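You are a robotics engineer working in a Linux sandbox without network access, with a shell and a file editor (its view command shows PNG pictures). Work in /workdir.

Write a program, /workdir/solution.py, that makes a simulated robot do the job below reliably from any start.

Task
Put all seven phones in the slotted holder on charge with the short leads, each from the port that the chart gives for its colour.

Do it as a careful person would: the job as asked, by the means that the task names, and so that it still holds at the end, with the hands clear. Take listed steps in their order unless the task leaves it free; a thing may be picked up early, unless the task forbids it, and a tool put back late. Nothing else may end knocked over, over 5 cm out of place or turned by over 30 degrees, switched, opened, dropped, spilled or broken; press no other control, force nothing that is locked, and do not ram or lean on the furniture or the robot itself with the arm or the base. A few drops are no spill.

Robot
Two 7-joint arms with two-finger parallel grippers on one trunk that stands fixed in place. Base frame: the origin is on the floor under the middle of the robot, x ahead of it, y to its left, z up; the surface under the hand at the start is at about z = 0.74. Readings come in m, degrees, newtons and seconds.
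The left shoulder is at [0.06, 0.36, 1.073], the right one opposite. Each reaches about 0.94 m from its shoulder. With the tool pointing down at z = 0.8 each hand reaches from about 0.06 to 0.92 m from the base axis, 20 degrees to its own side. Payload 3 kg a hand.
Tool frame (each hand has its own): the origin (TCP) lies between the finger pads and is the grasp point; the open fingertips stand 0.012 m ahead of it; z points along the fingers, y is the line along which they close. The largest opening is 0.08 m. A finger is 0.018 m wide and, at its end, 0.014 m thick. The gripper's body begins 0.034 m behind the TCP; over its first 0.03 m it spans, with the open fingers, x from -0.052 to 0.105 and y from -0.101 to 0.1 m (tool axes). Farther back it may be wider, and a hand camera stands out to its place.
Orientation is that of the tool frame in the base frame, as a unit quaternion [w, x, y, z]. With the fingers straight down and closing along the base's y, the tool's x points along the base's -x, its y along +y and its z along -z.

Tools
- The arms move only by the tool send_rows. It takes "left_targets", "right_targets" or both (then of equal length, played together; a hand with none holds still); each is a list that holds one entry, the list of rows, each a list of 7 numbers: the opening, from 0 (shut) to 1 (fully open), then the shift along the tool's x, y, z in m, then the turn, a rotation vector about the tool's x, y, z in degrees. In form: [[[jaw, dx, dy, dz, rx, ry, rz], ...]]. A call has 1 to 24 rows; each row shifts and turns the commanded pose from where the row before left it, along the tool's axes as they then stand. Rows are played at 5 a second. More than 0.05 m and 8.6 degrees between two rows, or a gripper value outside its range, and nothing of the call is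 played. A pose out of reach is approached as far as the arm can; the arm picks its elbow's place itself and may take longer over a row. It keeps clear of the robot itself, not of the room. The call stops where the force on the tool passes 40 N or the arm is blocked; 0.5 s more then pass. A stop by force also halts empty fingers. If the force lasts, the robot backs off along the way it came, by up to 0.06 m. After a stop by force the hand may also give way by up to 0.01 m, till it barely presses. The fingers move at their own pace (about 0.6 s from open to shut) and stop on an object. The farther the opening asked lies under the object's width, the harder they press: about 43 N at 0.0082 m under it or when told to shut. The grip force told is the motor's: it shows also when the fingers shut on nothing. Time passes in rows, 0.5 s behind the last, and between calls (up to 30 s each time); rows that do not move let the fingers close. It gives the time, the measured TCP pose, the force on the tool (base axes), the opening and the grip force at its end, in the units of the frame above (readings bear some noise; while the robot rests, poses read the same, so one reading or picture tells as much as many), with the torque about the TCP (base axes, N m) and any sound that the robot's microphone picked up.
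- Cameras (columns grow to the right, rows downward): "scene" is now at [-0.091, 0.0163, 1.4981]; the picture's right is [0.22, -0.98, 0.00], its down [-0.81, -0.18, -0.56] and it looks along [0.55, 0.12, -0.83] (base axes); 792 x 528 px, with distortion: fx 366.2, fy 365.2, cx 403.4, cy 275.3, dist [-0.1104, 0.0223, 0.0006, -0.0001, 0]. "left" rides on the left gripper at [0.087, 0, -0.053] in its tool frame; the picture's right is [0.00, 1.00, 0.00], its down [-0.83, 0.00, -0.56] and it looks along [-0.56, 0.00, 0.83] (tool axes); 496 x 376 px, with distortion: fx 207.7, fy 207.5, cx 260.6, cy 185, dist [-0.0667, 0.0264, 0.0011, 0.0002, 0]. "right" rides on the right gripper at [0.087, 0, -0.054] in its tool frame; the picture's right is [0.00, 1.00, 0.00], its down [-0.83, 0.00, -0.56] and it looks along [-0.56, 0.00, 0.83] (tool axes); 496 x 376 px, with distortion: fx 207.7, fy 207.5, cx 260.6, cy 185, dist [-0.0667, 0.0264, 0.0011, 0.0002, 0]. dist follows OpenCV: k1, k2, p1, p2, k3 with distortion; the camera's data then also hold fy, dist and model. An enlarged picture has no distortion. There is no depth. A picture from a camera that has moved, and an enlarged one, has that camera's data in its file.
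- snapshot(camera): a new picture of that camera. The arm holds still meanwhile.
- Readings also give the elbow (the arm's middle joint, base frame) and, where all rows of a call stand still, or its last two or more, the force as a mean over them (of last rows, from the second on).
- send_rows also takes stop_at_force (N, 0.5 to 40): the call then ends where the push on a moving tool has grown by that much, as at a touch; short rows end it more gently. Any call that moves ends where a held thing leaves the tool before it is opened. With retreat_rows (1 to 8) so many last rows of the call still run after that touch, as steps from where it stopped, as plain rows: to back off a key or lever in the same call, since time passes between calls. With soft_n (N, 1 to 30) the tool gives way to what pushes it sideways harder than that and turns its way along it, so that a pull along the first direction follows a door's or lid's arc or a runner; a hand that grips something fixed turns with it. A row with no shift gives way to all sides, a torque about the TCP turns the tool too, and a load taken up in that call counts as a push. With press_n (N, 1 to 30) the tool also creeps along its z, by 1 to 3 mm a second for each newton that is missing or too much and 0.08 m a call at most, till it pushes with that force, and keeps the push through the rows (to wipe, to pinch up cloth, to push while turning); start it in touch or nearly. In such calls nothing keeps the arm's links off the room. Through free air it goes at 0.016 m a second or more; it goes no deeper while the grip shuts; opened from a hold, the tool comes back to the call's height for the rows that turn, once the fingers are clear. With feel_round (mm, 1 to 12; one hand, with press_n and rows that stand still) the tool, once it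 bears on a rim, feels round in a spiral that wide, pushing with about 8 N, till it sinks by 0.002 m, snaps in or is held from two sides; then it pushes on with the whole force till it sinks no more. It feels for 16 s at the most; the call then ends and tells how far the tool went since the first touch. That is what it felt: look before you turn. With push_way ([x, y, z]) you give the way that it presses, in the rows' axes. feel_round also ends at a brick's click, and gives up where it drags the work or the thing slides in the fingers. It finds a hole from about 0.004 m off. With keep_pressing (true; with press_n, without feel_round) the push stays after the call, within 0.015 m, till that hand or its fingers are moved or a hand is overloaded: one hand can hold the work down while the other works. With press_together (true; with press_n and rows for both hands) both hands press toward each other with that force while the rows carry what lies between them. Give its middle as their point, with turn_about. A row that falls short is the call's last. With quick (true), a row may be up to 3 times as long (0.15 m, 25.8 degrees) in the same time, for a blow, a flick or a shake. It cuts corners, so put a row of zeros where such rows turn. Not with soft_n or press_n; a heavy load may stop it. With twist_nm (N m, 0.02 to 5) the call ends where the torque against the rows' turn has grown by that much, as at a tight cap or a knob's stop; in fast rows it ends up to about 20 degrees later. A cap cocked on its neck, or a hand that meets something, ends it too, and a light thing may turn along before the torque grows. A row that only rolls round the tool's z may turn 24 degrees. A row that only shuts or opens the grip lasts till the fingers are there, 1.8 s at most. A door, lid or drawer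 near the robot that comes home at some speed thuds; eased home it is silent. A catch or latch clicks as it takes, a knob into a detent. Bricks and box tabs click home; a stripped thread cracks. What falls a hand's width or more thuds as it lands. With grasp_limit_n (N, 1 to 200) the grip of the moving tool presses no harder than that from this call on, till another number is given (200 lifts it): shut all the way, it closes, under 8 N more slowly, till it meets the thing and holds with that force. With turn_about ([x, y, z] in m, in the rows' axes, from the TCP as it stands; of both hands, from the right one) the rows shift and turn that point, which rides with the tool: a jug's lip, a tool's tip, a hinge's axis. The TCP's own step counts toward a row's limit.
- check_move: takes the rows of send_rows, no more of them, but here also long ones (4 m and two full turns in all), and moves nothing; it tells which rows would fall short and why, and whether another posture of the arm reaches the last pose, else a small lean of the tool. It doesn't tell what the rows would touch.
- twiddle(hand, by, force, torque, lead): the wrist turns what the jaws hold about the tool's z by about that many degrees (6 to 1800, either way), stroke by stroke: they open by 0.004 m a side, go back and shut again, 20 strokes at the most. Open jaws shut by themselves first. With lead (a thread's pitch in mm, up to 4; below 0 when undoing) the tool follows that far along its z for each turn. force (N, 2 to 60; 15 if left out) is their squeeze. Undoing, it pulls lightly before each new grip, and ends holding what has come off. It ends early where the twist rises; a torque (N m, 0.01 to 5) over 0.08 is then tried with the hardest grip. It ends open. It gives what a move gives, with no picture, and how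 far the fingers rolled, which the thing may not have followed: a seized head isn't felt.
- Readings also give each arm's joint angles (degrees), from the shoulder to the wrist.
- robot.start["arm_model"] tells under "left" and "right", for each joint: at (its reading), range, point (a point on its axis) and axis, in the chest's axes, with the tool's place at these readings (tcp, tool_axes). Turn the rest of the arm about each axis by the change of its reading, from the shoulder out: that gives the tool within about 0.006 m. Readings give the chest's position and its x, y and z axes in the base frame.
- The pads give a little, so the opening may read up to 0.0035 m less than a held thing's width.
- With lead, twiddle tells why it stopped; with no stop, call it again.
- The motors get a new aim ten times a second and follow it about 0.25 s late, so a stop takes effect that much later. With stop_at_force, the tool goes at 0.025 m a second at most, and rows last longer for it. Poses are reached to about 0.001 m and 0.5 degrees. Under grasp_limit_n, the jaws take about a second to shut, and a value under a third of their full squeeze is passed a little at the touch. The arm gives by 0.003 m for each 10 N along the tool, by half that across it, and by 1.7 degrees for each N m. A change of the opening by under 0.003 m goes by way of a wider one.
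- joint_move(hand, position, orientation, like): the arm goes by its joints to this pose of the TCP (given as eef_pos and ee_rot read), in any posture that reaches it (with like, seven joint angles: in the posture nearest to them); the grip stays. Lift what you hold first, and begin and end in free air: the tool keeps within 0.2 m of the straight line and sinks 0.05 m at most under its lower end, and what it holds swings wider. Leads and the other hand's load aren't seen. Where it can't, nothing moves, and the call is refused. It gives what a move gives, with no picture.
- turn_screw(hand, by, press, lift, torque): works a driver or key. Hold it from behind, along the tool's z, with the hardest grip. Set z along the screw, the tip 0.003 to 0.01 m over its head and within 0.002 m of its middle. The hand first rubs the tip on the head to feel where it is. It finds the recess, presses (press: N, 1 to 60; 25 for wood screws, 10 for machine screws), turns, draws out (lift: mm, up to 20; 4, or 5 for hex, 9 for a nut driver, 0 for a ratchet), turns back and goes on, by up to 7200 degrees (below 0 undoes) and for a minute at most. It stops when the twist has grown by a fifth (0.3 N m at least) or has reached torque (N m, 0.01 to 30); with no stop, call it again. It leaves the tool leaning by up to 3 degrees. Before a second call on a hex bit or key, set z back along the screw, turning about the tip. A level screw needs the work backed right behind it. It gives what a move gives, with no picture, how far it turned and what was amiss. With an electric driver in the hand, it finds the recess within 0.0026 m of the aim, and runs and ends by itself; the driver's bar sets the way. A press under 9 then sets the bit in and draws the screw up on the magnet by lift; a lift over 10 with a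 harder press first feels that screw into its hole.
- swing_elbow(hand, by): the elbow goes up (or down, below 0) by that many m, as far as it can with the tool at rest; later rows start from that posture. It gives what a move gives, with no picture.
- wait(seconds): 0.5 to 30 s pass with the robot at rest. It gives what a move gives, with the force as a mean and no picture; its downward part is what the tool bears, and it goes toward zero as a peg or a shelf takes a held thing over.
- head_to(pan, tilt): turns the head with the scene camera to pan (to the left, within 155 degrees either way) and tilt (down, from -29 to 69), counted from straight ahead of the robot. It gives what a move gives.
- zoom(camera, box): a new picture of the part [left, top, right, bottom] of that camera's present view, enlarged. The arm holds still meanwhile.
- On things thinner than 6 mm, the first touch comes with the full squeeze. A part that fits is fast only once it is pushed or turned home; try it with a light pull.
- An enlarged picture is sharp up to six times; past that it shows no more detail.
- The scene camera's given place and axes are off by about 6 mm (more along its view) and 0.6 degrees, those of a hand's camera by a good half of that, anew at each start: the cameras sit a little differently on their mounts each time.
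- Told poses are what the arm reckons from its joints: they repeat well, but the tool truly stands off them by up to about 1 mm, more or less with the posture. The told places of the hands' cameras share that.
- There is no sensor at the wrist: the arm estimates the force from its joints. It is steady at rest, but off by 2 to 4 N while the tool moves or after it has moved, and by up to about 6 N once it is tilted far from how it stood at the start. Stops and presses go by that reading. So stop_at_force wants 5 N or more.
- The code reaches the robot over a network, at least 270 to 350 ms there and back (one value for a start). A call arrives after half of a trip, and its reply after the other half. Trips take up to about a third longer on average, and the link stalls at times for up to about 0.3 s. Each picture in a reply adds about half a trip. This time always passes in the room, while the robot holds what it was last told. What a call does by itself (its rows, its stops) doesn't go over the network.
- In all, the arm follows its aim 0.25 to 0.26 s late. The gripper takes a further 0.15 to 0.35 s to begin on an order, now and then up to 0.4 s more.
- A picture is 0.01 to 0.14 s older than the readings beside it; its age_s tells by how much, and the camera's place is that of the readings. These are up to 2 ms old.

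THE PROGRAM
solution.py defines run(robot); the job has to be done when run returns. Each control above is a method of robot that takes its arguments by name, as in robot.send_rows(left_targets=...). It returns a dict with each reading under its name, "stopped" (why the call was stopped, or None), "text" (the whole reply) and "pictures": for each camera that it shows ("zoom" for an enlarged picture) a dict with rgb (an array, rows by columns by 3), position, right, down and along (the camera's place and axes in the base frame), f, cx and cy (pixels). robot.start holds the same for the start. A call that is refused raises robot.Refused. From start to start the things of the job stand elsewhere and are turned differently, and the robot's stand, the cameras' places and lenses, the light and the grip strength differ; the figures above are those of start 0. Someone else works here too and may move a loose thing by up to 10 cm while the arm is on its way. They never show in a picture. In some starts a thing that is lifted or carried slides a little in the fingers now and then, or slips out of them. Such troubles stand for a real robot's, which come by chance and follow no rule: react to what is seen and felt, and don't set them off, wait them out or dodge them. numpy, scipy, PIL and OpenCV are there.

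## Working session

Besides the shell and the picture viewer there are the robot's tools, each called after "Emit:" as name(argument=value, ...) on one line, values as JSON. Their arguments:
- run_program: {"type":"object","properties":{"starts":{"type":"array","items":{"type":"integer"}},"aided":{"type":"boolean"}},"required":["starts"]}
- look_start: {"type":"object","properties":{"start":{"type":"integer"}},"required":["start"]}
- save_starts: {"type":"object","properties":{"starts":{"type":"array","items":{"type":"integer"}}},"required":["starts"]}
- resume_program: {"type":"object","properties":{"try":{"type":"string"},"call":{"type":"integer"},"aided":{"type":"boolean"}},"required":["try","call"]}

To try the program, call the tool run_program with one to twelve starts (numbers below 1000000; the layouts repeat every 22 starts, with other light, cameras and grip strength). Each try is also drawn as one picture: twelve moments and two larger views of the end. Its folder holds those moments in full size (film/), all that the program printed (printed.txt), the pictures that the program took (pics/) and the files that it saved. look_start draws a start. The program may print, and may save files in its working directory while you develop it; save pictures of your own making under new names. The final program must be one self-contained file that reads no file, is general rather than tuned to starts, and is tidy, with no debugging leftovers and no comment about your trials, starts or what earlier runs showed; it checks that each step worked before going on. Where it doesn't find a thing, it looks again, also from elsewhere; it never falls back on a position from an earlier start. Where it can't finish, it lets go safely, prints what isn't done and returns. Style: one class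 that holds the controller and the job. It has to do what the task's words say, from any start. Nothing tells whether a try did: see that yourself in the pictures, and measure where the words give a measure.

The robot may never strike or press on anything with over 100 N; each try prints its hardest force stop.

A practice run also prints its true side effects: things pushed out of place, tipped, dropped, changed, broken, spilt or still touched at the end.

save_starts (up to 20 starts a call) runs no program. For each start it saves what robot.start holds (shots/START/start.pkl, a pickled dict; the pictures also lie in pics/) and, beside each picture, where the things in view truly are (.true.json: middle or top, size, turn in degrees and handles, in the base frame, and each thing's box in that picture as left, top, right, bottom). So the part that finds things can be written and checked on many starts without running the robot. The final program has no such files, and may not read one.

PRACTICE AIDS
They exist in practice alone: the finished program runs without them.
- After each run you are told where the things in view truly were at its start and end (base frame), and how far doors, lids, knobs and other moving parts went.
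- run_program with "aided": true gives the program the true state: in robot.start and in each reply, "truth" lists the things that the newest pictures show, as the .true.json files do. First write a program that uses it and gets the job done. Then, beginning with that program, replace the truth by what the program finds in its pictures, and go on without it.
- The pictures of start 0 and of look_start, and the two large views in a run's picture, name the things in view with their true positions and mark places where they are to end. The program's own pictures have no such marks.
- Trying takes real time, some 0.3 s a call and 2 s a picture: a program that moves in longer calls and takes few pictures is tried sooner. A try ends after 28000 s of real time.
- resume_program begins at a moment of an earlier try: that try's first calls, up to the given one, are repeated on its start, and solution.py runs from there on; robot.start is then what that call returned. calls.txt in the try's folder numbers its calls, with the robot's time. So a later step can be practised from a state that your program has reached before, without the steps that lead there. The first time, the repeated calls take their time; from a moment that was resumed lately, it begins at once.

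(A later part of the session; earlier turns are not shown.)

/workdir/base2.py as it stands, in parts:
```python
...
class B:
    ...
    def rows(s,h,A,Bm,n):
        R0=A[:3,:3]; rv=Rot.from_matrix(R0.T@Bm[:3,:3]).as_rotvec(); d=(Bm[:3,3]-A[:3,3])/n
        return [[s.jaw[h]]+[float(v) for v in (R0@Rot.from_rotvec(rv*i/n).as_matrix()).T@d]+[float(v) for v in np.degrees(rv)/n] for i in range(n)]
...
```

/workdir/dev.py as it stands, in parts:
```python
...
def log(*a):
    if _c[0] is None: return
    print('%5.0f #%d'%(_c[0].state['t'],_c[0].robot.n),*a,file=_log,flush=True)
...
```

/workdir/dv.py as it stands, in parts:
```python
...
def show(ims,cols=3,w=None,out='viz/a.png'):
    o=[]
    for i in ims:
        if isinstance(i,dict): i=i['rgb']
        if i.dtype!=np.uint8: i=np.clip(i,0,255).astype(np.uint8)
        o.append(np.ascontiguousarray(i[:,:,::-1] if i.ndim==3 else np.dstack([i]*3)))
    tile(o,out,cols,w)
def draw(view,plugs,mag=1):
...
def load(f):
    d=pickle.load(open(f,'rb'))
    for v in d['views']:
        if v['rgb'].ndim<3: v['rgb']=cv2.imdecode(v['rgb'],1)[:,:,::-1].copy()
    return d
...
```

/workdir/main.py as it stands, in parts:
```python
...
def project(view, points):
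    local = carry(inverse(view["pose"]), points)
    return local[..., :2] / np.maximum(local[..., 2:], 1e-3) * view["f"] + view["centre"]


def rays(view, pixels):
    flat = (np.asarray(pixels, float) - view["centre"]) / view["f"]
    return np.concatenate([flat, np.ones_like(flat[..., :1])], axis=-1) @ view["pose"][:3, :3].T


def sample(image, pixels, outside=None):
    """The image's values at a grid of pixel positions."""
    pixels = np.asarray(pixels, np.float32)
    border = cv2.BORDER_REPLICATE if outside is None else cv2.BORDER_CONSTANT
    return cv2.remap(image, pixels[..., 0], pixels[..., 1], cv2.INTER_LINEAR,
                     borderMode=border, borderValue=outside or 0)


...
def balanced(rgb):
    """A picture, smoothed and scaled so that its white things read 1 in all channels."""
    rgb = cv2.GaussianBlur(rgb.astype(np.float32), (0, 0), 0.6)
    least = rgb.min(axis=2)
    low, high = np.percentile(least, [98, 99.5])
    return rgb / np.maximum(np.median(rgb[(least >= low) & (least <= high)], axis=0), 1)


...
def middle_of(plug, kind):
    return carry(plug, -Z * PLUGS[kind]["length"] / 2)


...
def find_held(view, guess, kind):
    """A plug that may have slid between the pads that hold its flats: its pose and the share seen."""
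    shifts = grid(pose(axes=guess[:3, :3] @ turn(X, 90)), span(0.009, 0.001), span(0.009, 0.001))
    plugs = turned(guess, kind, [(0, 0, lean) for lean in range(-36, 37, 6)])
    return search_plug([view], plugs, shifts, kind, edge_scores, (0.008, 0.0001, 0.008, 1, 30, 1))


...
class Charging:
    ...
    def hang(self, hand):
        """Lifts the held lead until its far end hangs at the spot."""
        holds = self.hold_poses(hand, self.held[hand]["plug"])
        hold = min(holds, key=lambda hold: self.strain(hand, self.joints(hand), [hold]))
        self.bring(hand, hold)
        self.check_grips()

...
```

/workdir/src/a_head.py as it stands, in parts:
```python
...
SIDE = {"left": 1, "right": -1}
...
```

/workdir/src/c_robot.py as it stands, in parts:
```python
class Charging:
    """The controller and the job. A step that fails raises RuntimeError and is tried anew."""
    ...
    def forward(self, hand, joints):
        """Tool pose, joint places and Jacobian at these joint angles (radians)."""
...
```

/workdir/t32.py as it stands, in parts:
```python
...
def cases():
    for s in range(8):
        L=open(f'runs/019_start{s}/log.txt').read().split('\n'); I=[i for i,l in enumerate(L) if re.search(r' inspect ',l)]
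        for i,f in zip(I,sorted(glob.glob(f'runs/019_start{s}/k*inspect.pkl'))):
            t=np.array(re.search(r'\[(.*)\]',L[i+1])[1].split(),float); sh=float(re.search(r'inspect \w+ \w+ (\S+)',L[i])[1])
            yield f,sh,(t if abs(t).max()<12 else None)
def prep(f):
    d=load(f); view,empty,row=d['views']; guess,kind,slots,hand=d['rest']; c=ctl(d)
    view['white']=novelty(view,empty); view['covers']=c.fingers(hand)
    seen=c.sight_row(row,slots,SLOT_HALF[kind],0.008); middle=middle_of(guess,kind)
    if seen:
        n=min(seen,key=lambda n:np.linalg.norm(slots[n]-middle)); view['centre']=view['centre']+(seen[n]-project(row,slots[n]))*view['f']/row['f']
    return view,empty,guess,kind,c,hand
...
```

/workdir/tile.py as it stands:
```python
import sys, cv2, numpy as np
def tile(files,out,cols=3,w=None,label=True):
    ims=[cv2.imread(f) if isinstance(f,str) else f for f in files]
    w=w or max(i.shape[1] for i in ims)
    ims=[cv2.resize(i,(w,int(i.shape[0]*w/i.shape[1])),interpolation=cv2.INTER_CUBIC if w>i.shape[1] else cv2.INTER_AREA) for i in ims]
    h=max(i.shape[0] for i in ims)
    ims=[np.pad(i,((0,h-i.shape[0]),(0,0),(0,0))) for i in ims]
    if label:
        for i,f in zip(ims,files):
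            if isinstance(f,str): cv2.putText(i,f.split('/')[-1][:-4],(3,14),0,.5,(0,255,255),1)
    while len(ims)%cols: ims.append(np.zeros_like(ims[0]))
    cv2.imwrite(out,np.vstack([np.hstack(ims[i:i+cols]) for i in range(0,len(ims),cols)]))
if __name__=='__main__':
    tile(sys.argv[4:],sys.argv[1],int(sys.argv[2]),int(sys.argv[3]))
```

View /workdir/viz/a.png

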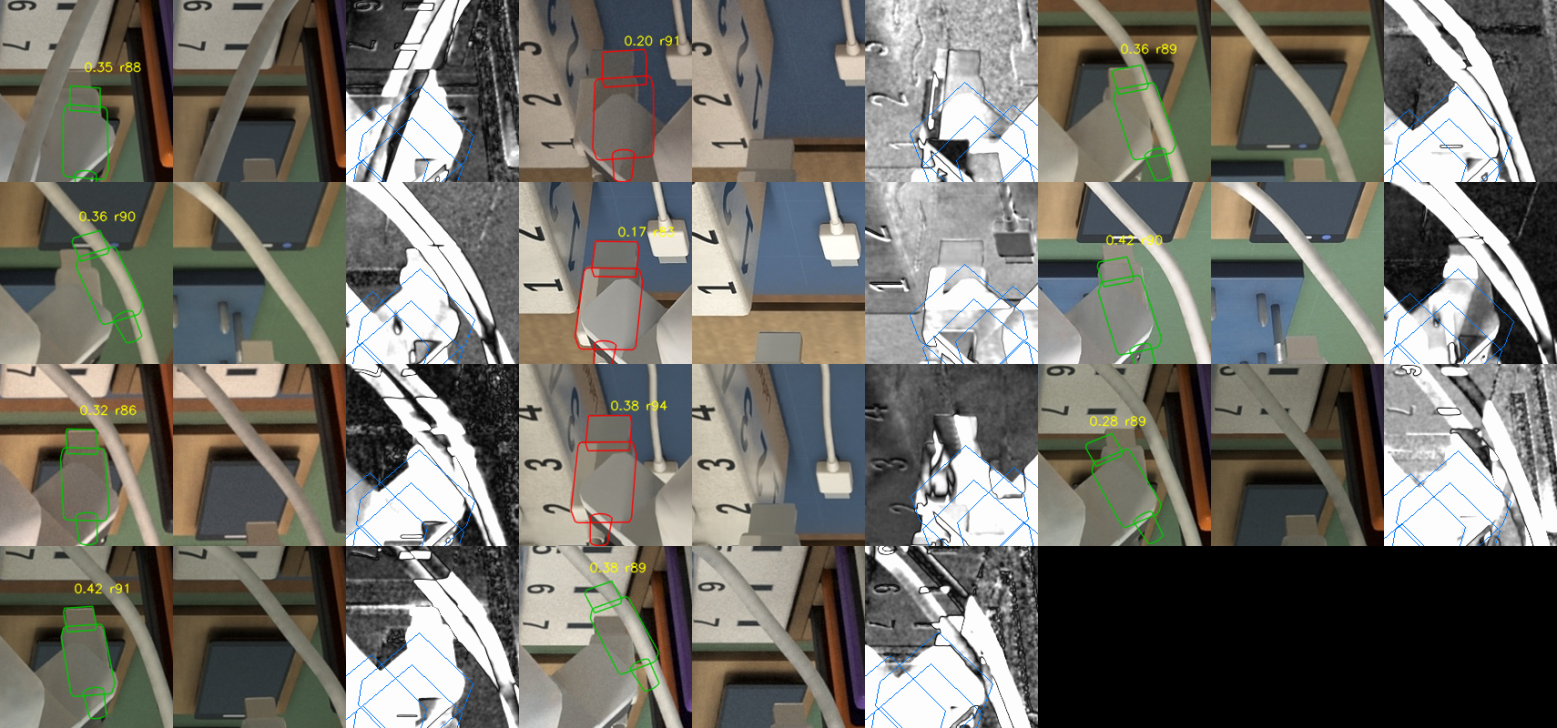

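```bash
cd /workdir && cat > t33.py <<'EOF'
from t32 import *
import main,os,time
if not os.path.exists('insp.pkl'):
    D=[]
    for f,sh,t in cases():
        view,empty,guess,kind,c,hand=prep(f); del view['white'],view['shade']; empty={k:v for k,v in empty.items()}
        D.append((f,sh,t,view,empty,guess,kind))
    pickle.dump(D,open('insp.pkl','wb'))
D=pickle.load(open('insp.pkl','rb'))
def tones(rgb): return np.log(cv2.GaussianBlur(rgb.astype(np.float32),(0,0),1)+20)
def nov(view,earlier,scale):
    pixels=np.indices(view["rgb"].shape[1::-1]).T
    before=sample(earlier["rgb"],project(earlier,earlier["pose"][:3,3]+rays(view,pixels)))
    d=tones(view['rgb'])-tones(before); d-=np.median(d,axis=(0,1))
    return np.clip(np.linalg.norm(d,axis=2)/scale,0.04,1.0)
def grey(rgb):
    t=tones(rgb); b=cv2.GaussianBlur(balanced(rgb),(0,0),1)+0.03
    g=np.clip((0.5-abs(np.log(b[...,0]/b[...,2])-0.05))/0.3,0.04,1)*np.clip((0.2-abs(np.log(b[...,1]**2/b[...,0]/b[...,2])))/0.12,0.04,1)
    return g*np.clip((b.mean(axis=2)-0.12)/0.12,0.04,1)
P={}
def drops(view,pixels,across):
    inner,outer=(np.sqrt(sample(view["white"],pixels+way)) for way in (-across,across))
    ch=np.linalg.norm(sample(view['shade'],pixels+across)-sample(view['shade'],pixels-across),axis=-1)
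    return P['f'](inner,outer,ch)
main.edge_drops=drops
def ev(name,white,f,showbad=False):
    P['f']=f; R=[]; ims=[]; t0=time.time()
    for fn,sh,t,view,empty,guess,kind in D:
        v=dict(view,white=white(view,empty).astype(np.float32),shade=tones(view['rgb']))
        plug,share=main.find_held(v,guess,kind); e=(middle_of(plug,kind)-middle_of(guess,kind))*1000; tilt=np.degrees(plug[0,2])
        bad=(abs(e[0]-t[0])>2 or abs(e[2]-t[2])>3 or abs(tilt)>13) if t is not None else (abs(tilt)>13 or abs(e[2])>4)
        R.append((share,bad,e[0]-t[0] if t is not None else np.nan))
        if showbad and (bad or share<showbad):
            u=project(view,middle_of(guess,kind)).astype(int); sl=np.s_[max(u[1]-130,0):u[1]+70,max(u[0]-95,0):u[0]+95]
            ims+=[draw(v,[(share,kind,plug)])[sl],np.dstack([v['white']*230]*3)[sl]]
    R=np.array(R); b=R[:,1]>0
    print(name,'bad',b.sum(),'of',len(R),'bad shares',np.sort(R[b,0]).round(2)[-6:],'good pct',np.percentile(R[~b,0],[3,10,25,50]).round(2),'err %.2f±%.2f'%(np.nanmean(R[~b,2]),np.nanstd(R[~b,2])),'%.0fs'%(time.time()-t0),flush=True)
    if ims: show(ims[:40],10,156)
if __name__=='__main__':
    ev('nov',lambda v,e:nov(v,e,.3),lambda i,o,c:0.6*(i-o))
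    ev('nov+edge',lambda v,e:nov(v,e,.2),lambda i,o,c:i*c*1.5)
    ev('grey+edge',lambda v,e:grey(v['rgb']),lambda i,o,c:i*c*1.5)
    ev('both+edge',lambda v,e:grey(v['rgb'])*nov(v,e,.15),lambda i,o,c:i*c*1.5)
    ev('both+edge2',lambda v,e:grey(v['rgb'])*nov(v,e,.15),lambda i,o,c:i*c*(2-1.2*o))
EOF
timeout 560 python3 t33.py
```

```text
nov bad 23 of 111 bad shares [0.44 0.44 0.46 0.5  0.51 0.65] good pct [0.42 0.45 0.53 0.62] err 0.15±0.84 10s
nov+edge bad 11 of 111 bad shares [0.6  0.61 0.66 0.66 0.7  0.79] good pct [0.53 0.59 0.66 0.78] err -0.01±0.74 10s
grey+edge bad 9 of 111 bad shares [0.57 0.61 0.62 0.67 0.7  0.88] good pct [0.56 0.62 0.67 0.76] err 0.06±0.78 10s
both+edge bad 5 of 111 bad shares [0.51 0.53 0.59 0.75 0.88] good pct [0.55 0.62 0.69 0.8 ] err 0.04±0.77 12s
both+edge2 bad 8 of 111 bad shares [0.46 0.46 0.48 0.49 0.7  0.85] good pct [0.49 0.57 0.64 0.76] err 0.10±0.77 12s
```

```bash
cd /workdir && cat > t34.py <<'EOF'
from t33 import *
ev('both+edge',lambda v,e:grey(v['rgb'])*nov(v,e,.15),lambda i,o,c:i*c*1.5,0.6)
EOF
python3 t34.py
```

```text
both+edge bad 5 of 111 bad shares [0.51 0.53 0.59 0.75 0.88] good pct [0.55 0.62 0.69 0.8 ] err 0.04±0.77 12s
```

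View /workdir/viz/a.png

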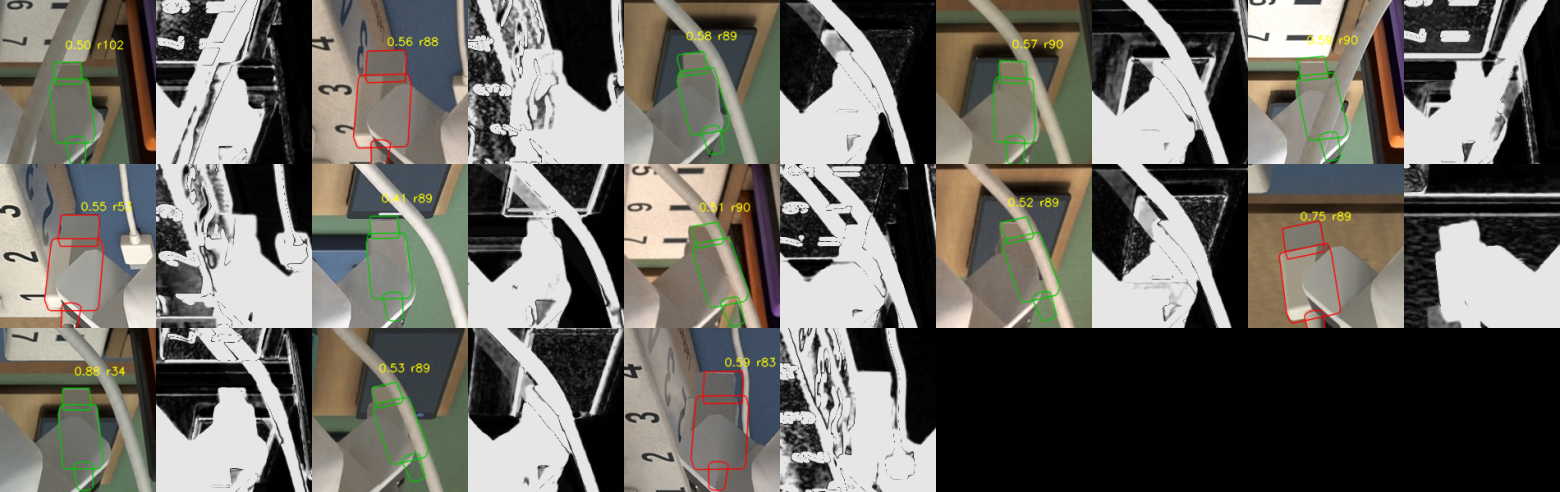

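```bash
cd /workdir && grep -h " fit " runs/019_start[0-46-7]/log.txt | awk '{print $4"/"$6}' | sort | head -12 | tr '\n' ' '; echo; grep -h "gripped" runs/019_start[0-46-7]/log.txt | sed 's/.*\[//; s/\].*//' | awk '{print $3}' | sort -n | tail -5 | tr '\n' ' '; echo; grep -h -E "FAR|blocked" runs/01[6-9]*/moves.txt | cut -c1-200 | head -20; python3 - <<'EOF'
from dv import *
import re
c=Charging(R); rows=[]
for f in glob.glob('runs/01[89]_*/moves.txt'):
    for l in open(f):
        for h,q in re.findall(r'([lr]) n\d+ p\[.*?\] q\[(.*?)\]',l):
            h='left' if h=='l' else 'right'; q=np.array(q.split(','),float); p=c.forward(h,np.radians(q))[1]
            rows.append((np.hypot(*p[3,:2]),p[3]*[1,SIDE[h],1],p[5]*[1,SIDE[h],1],q,'FAR' in l or 'blocked' in l,f[5:15],l[:4]))
np.set_printoptions(precision=2)
seen=set()
for r in sorted(rows,key=lambda r:r[0]):
    k=tuple((r[1]/.04).round())
    if (k not in seen and len(seen)<16) or r[4]: print('%.3f'%r[0],*r[1:]); seen.add(k)
EOF
```

```text
0.89/0.81 0.91/0.90 0.93/0.95 0.93/0.97 0.93/0.97 0.94/0.94 0.94/0.98 0.96/0.96 0.96/0.97 0.96/0.97 0.96/0.98 0.96/0.98 
0.6 0.6 0.6 0.6 0.6 
240 412.4 send_ r n6 p[0.465, -0.026, 1.13] q[23, -6, 16, 117, 2, 69, -126] F[-0.9, -0.5, -0.2] w0.0053  FAR
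71 128.4 send_ l n5 p[0.553, 0.076, 1.13] q[-12, 2, 42, 108, -2, 70, 9] F[-0.1, -3.2, -1.5] w0.0070  FAR
49 89.5 send_ l n11 p[0.487, -0.006, 1.151] q[22, 0, 19, 107, 0, 73, -149] F[1.6, 0.9, -2.4] w0.0150  FAR
64 113.5 send_ l n8 p[0.488, -0.005, 1.151] q[22, 0, 18, 107, 0, 73, -149] F[-1.4, 1.6, -0.9] w0.0150  FAR
79 137.6 send_ l n7 p[0.488, -0.006, 1.151] q[22, 0, 19, 106, 0, 74, -149] F[-0.5, 1.4, -0.4] w0.0150  FAR
94 162.0 send_ l n8 p[0.488, -0.006, 1.151] q[22, 0, 19, 107, 0, 73, -148] F[-0.6, 0.3, -0.1] w0.0150  FAR
75 124.1 send_ l n14 p[0.501, -0.025, 1.151] q[17, 5, 25, 101, -2, 74, 96] F[-0.4, 1.1, 1.0] w0.0151  FAR
92 150.1 send_ l n13 p[0.481, 0.01, 1.149] q[15, -3, 24, 110, 1, 73, 50] F[-0.3, 1.1, -0.3] w0.0151  FAR
108 172.7 send_ l n13 p[0.482, 0.009, 1.151] q[15, -3, 24, 110, 1, 73, 50] F[-0.6, 2.3, 0.0] w0.0151  FAR
58 104.1 send_ l n18 p[0.432, 0.037, 0.847] q[-61, -81, 98, 146, 127, 96, -115] F[1.4, -0.7, 0.2] w0.0070 r n18 p[0.386, -0.01, 1.11] q[10, -19, 34, 131, 13, 62, 18] F[1.1, -0.6, 0.3] w0.0108 stopped 
62 107.3 send_ l n3 p[0.431, 0.063, 0.877] q[-60, -94, 92, 150, 130, 110, -110] F[0.4, 0.4, 1.9] w0.0070  FAR
63 108.4 send_ l n16 p[0.431, 0.063, 0.877] q[-60, -94, 92, 150, 130, 110, -110] F[1.1, 0.5, 1.2] w0.0070 r n16 p[0.386, -0.01, 1.11] q[10, -19, 34, 131, 13, 62, 17] F[1.1, -0.9, 0.8] w0.0108  FAR
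67 111.2 send_ l n3 p[0.431, 0.084, 0.903] q[-62, -99, 88, 153, 130, 117, -110] F[-0.5, -0.6, 1.1] w0.0070  FAR
68 112.2 send_ l n15 p[0.43, 0.085, 0.903] q[-62, -99, 88, 153, 130, 117, -110] F[0.3, 0.2, 2.3] w0.0070 r n15 p[0.386, -0.01, 1.11] q[10, -19, 34, 131, 13, 62, 17] F[1.2, -1.1, 1.0] w0.0108  FAR
72 114.5 send_ l n3 p[0.43, 0.085, 0.903] q[-62, -99, 88, 153, 130, 117, -110] F[0.4, 0.1, 3.0] w0.0070  FAR
73 115.6 send_ l n15 p[0.43, 0.085, 0.903] q[-62, -99, 88, 153, 130, 117, -110] F[0.7, 0.1, 2.4] w0.0070 r n15 p[0.386, -0.01, 1.11] q[10, -19, 34, 131, 13, 62, 17] F[1.0, -1.2, 1.0] w0.0108  FAR
152 279.4 send_ l n18 p[0.381, 0.014, 1.125] q[12, -20, 32, 129, 12, 66, 26] F[-1.4, 0.3, -1.2] w0.0150 r n18 p[0.439, -0.02, 0.847] q[-64, -81, 98, 143, 128, 99, -119] F[0.4, 1.5, -0.1] w0.0058  FAR
156 282.2 send_ r n3 p[0.44, -0.047, 0.877] q[-64, -80, 93, 146, 123, 102, -120] F[1.8, 1.1, 0.8] w0.0058  FAR
157 283.3 send_ l n16 p[0.382, 0.014, 1.125] q[12, -20, 32, 129, 12, 65, 26] F[-3.3, 1.2, -0.6] w0.0150 r n16 p[0.44, -0.047, 0.877] q[-64, -80, 93, 146, 123, 102, -120] F[1.5, 0.9, 0.8] w0.0058  FAR
161 286.7 send_ r n3 p[0.438, -0.074, 0.915] q[-65, -95, 86, 150, 127, 119, -114] F[1.7, 2.0, 1.5] w0.0058  FAR
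0.202 [0.17 0.11 1.25] [ 0.45 -0.07  1.05] [ 77.  44. -37. 100. -52.  17. 102.] False 019_start5 1800
0.202 [0.18 0.1  1.23] [ 0.46 -0.06  1.01] [ 76.  49. -37.  98. -53.  16. 106.] False 019_start5 1793
0.212 [0.15 0.15 1.31] [ 0.39 -0.07  1.1 ] [ 78.  30. -30. 109. -62.  27. 107.] False 019_start1 431 
0.216 [0.16 0.14 1.3 ] [ 0.39 -0.11  1.1 ] [ 72.  33. -21. 102. -61.  32. 106.] False 019_start1 89 1
0.234 [0.2  0.12 1.25] [ 0.48 -0.07  1.05] [ 68.  44. -29.  94. -58.  21. 103.] False 019_start1 436 
0.236 [0.2  0.13 1.26] [ 0.48 -0.06  1.07] [ 68.  41. -29.  97. -57.  21. 100.] False 019_start4 88 1
0.236 [0.18 0.15 1.29] [0.49 0.01 1.09] [ 72.  36. -39. 106. -60.  14. 102.] False 019_start6 260 
0.237 [0.22 0.1  1.18] [ 0.51 -0.07  0.97] [ 68.  58. -34.  86. -48.  15. 101.] False 019_start5 1798
0.245 [0.22 0.1  1.2 ] [ 0.51 -0.06  0.99] [ 66.  55. -32.  87. -48.  16.  98.] False 019_start5 1796
0.245 [0.16 0.18 1.33] [0.49 0.08 1.13] [ 78.  28. -51. 117. -62.   8.  97.] False 019_start6 438 
0.247 [0.18 0.17 1.31] [ 0.4  -0.1   1.11] [ 61.  30.  -9. 103. -69.  36. 109.] False 019_start7 270 
0.258 [0.22 0.13 1.24] [ 0.47 -0.1   1.05] [ 59.  44. -15.  89. -68.  30. 107.] False 018_start0 247 
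0.262 [0.22 0.14 1.25] [ 0.48 -0.09  1.07] [ 58.  42. -14.  89. -66.  30. 104.] False 018_start0 243 
0.264 [-0.    0.26  1.38] [0.36 0.33 1.23] [-34. -31.  34. 152.  21.  54. -16.] False 019_start1 381 
0.266 [0.18 0.19 1.32] [0.49 0.05 1.13] [ 67.  27. -36. 111. -65.  15.  99.] False 019_start5 70 1
0.273 [0.04 0.27 1.39] [0.33 0.3  1.12] [-38. -22.  49. 162.   3.  39. -54.] False 019_start7 127 
0.447 [0.17 0.41 1.37] [0.31 0.38 1.01] [ 126.  -10. -132.  166.  -49.   10.  -42.] True 019_start1 215 
0.667 [0.12 0.66 1.2 ] [0.33 0.39 1.  ] [  86.  -63. -105.  161.  -95.   60.  -20.] True 019_start1 211 
```

```bash
cd /workdir && python3 - <<'EOF'
import re,numpy as np
rows=[]
for s in range(8):
    L=open(f'/workdir/runs/019_start{s}/log.txt').read().split('\n'); takes={}; n=0
    for i,l in enumerate(L):
        if ' pick ' in l: takes={}; n=0
        m=re.search(r'hang (\w+) (\w+) .*tilt \[(.*)\] twist (\S+)',l)
        if m: last=(m[2],m[3],m[4],re.search(r'\[(.*?)\]',L[i+1])[1])
        m=re.search(r'taken (\S+) kink (\S+)',l)
        if m: n+=1; takes[last[0]]=(n,m[1],m[2],last)
        m=re.search(r'inspect (\w+) (\w+) ',l)
        if m and m[2] in takes:
            t=np.array(re.search(r'\[(.*)\]',L[i+1])[1].split(),float); k=takes.pop(m[2])
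            if abs(t).max()<12: rows.append((m[2],k[0],t[0],t[2],k[1],float(k[2]),k[3][2],np.array(k[3][3].split(),float)[1],s))
for kind in('slim','wide'):
    for n in (1,2):
        print(kind,n,' '.join('%+.0f(k%.0f y%.1f)'%(r[2],r[5],r[7]) for r in rows if r[:2]==(kind,n)))
EOF
python3 - <<'EOF'
import sys; sys.path.insert(0,'/workdir')
import os; os.chdir('/workdir')
from dv import *
ims=[]
for f in sorted(glob.glob('runs/019_start3/k*hang.pkl'))[1:8:2]:
    d=load(f); ims+=[draw(v,[(0,d['rest'][1],d['rest'][0])]) for v in d['views'][1:2]]
show(ims,4,390)
EOF
```

```text
slim 1 -3(k1 y0.1) +4(k-2 y0.2) +3(k-2 y-0.5) +4(k-3 y0.2) -2(k0 y-1.8) -1(k2 y-0.1) +4(k-1 y0.1) +5(k-2 y0.3) +4(k-2 y-0.0) +4(k-2 y0.8) +5(k-2 y-0.4) +1(k-2 y0.1) +4(k-2 y-0.2) -3(k2 y-0.8) +3(k-2 y-0.5) +3(k-2 y-0.9) +3(k-2 y-1.7) +3(k-1 y-1.2) +6(k-2 y-0.4) +3(k-2 y0.5)
slim 2 -1(k6 y-0.1) -1(k7 y-0.2) +1(k7 y1.4) +1(k5 y0.2) +2(k3 y0.4) -0(k5 y0.7) -0(k4 y-0.8) -0(k6 y-1.5) +0(k5 y0.8) +0(k7 y0.6) -1(k5 y-0.6) -2(k6 y-0.5) -0(k6 y-0.9) -1(k6 y-1.0) -1(k7 y-1.3) -0(k8 y-0.6) +1(k5 y0.7) +1(k6 y0.2) -0(k7 y0.5)
wide 1 -0(k-1 y0.9) +3(k-3 y-0.4) -2(k-0 y0.5) +1(k0 y1.3) +3(k-2 y0.5) +1(k-0 y1.1) +0(k-0 y0.2) +1(k-0 y0.4) +0(k0 y0.3) +1(k-0 y-0.5) +3(k-2 y-0.2) -0(k-0 y-0.4) +1(k-1 y-0.6) +1(k2 y-0.6) +2(k-0 y-1.3) +2(k-0 y-1.4) -2(k-0 y0.2) +2(k-0 y-0.8) -2(k-0 y0.0)
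wide 2 +1(k6 y0.2) -1(k2 y0.7) -0(k-0 y0.1) -0(k3 y1.2) -1(k4 y-0.7) +1(k3 y-0.7) +1(k2 y-0.5) +0(k2 y0.3) +0(k2 y-0.1) +0(k2 y0.0) -1(k2 y-0.9) -0(k2 y-0.3) -0(k2 y-0.4) +2(k2 y-1.3) +1(k1 y-1.2) +2(k2 y-1.5) +2(k2 y-2.0) +3(k1 y-1.3) -0(k2 y0.6) +0(k1 y0.2)
```

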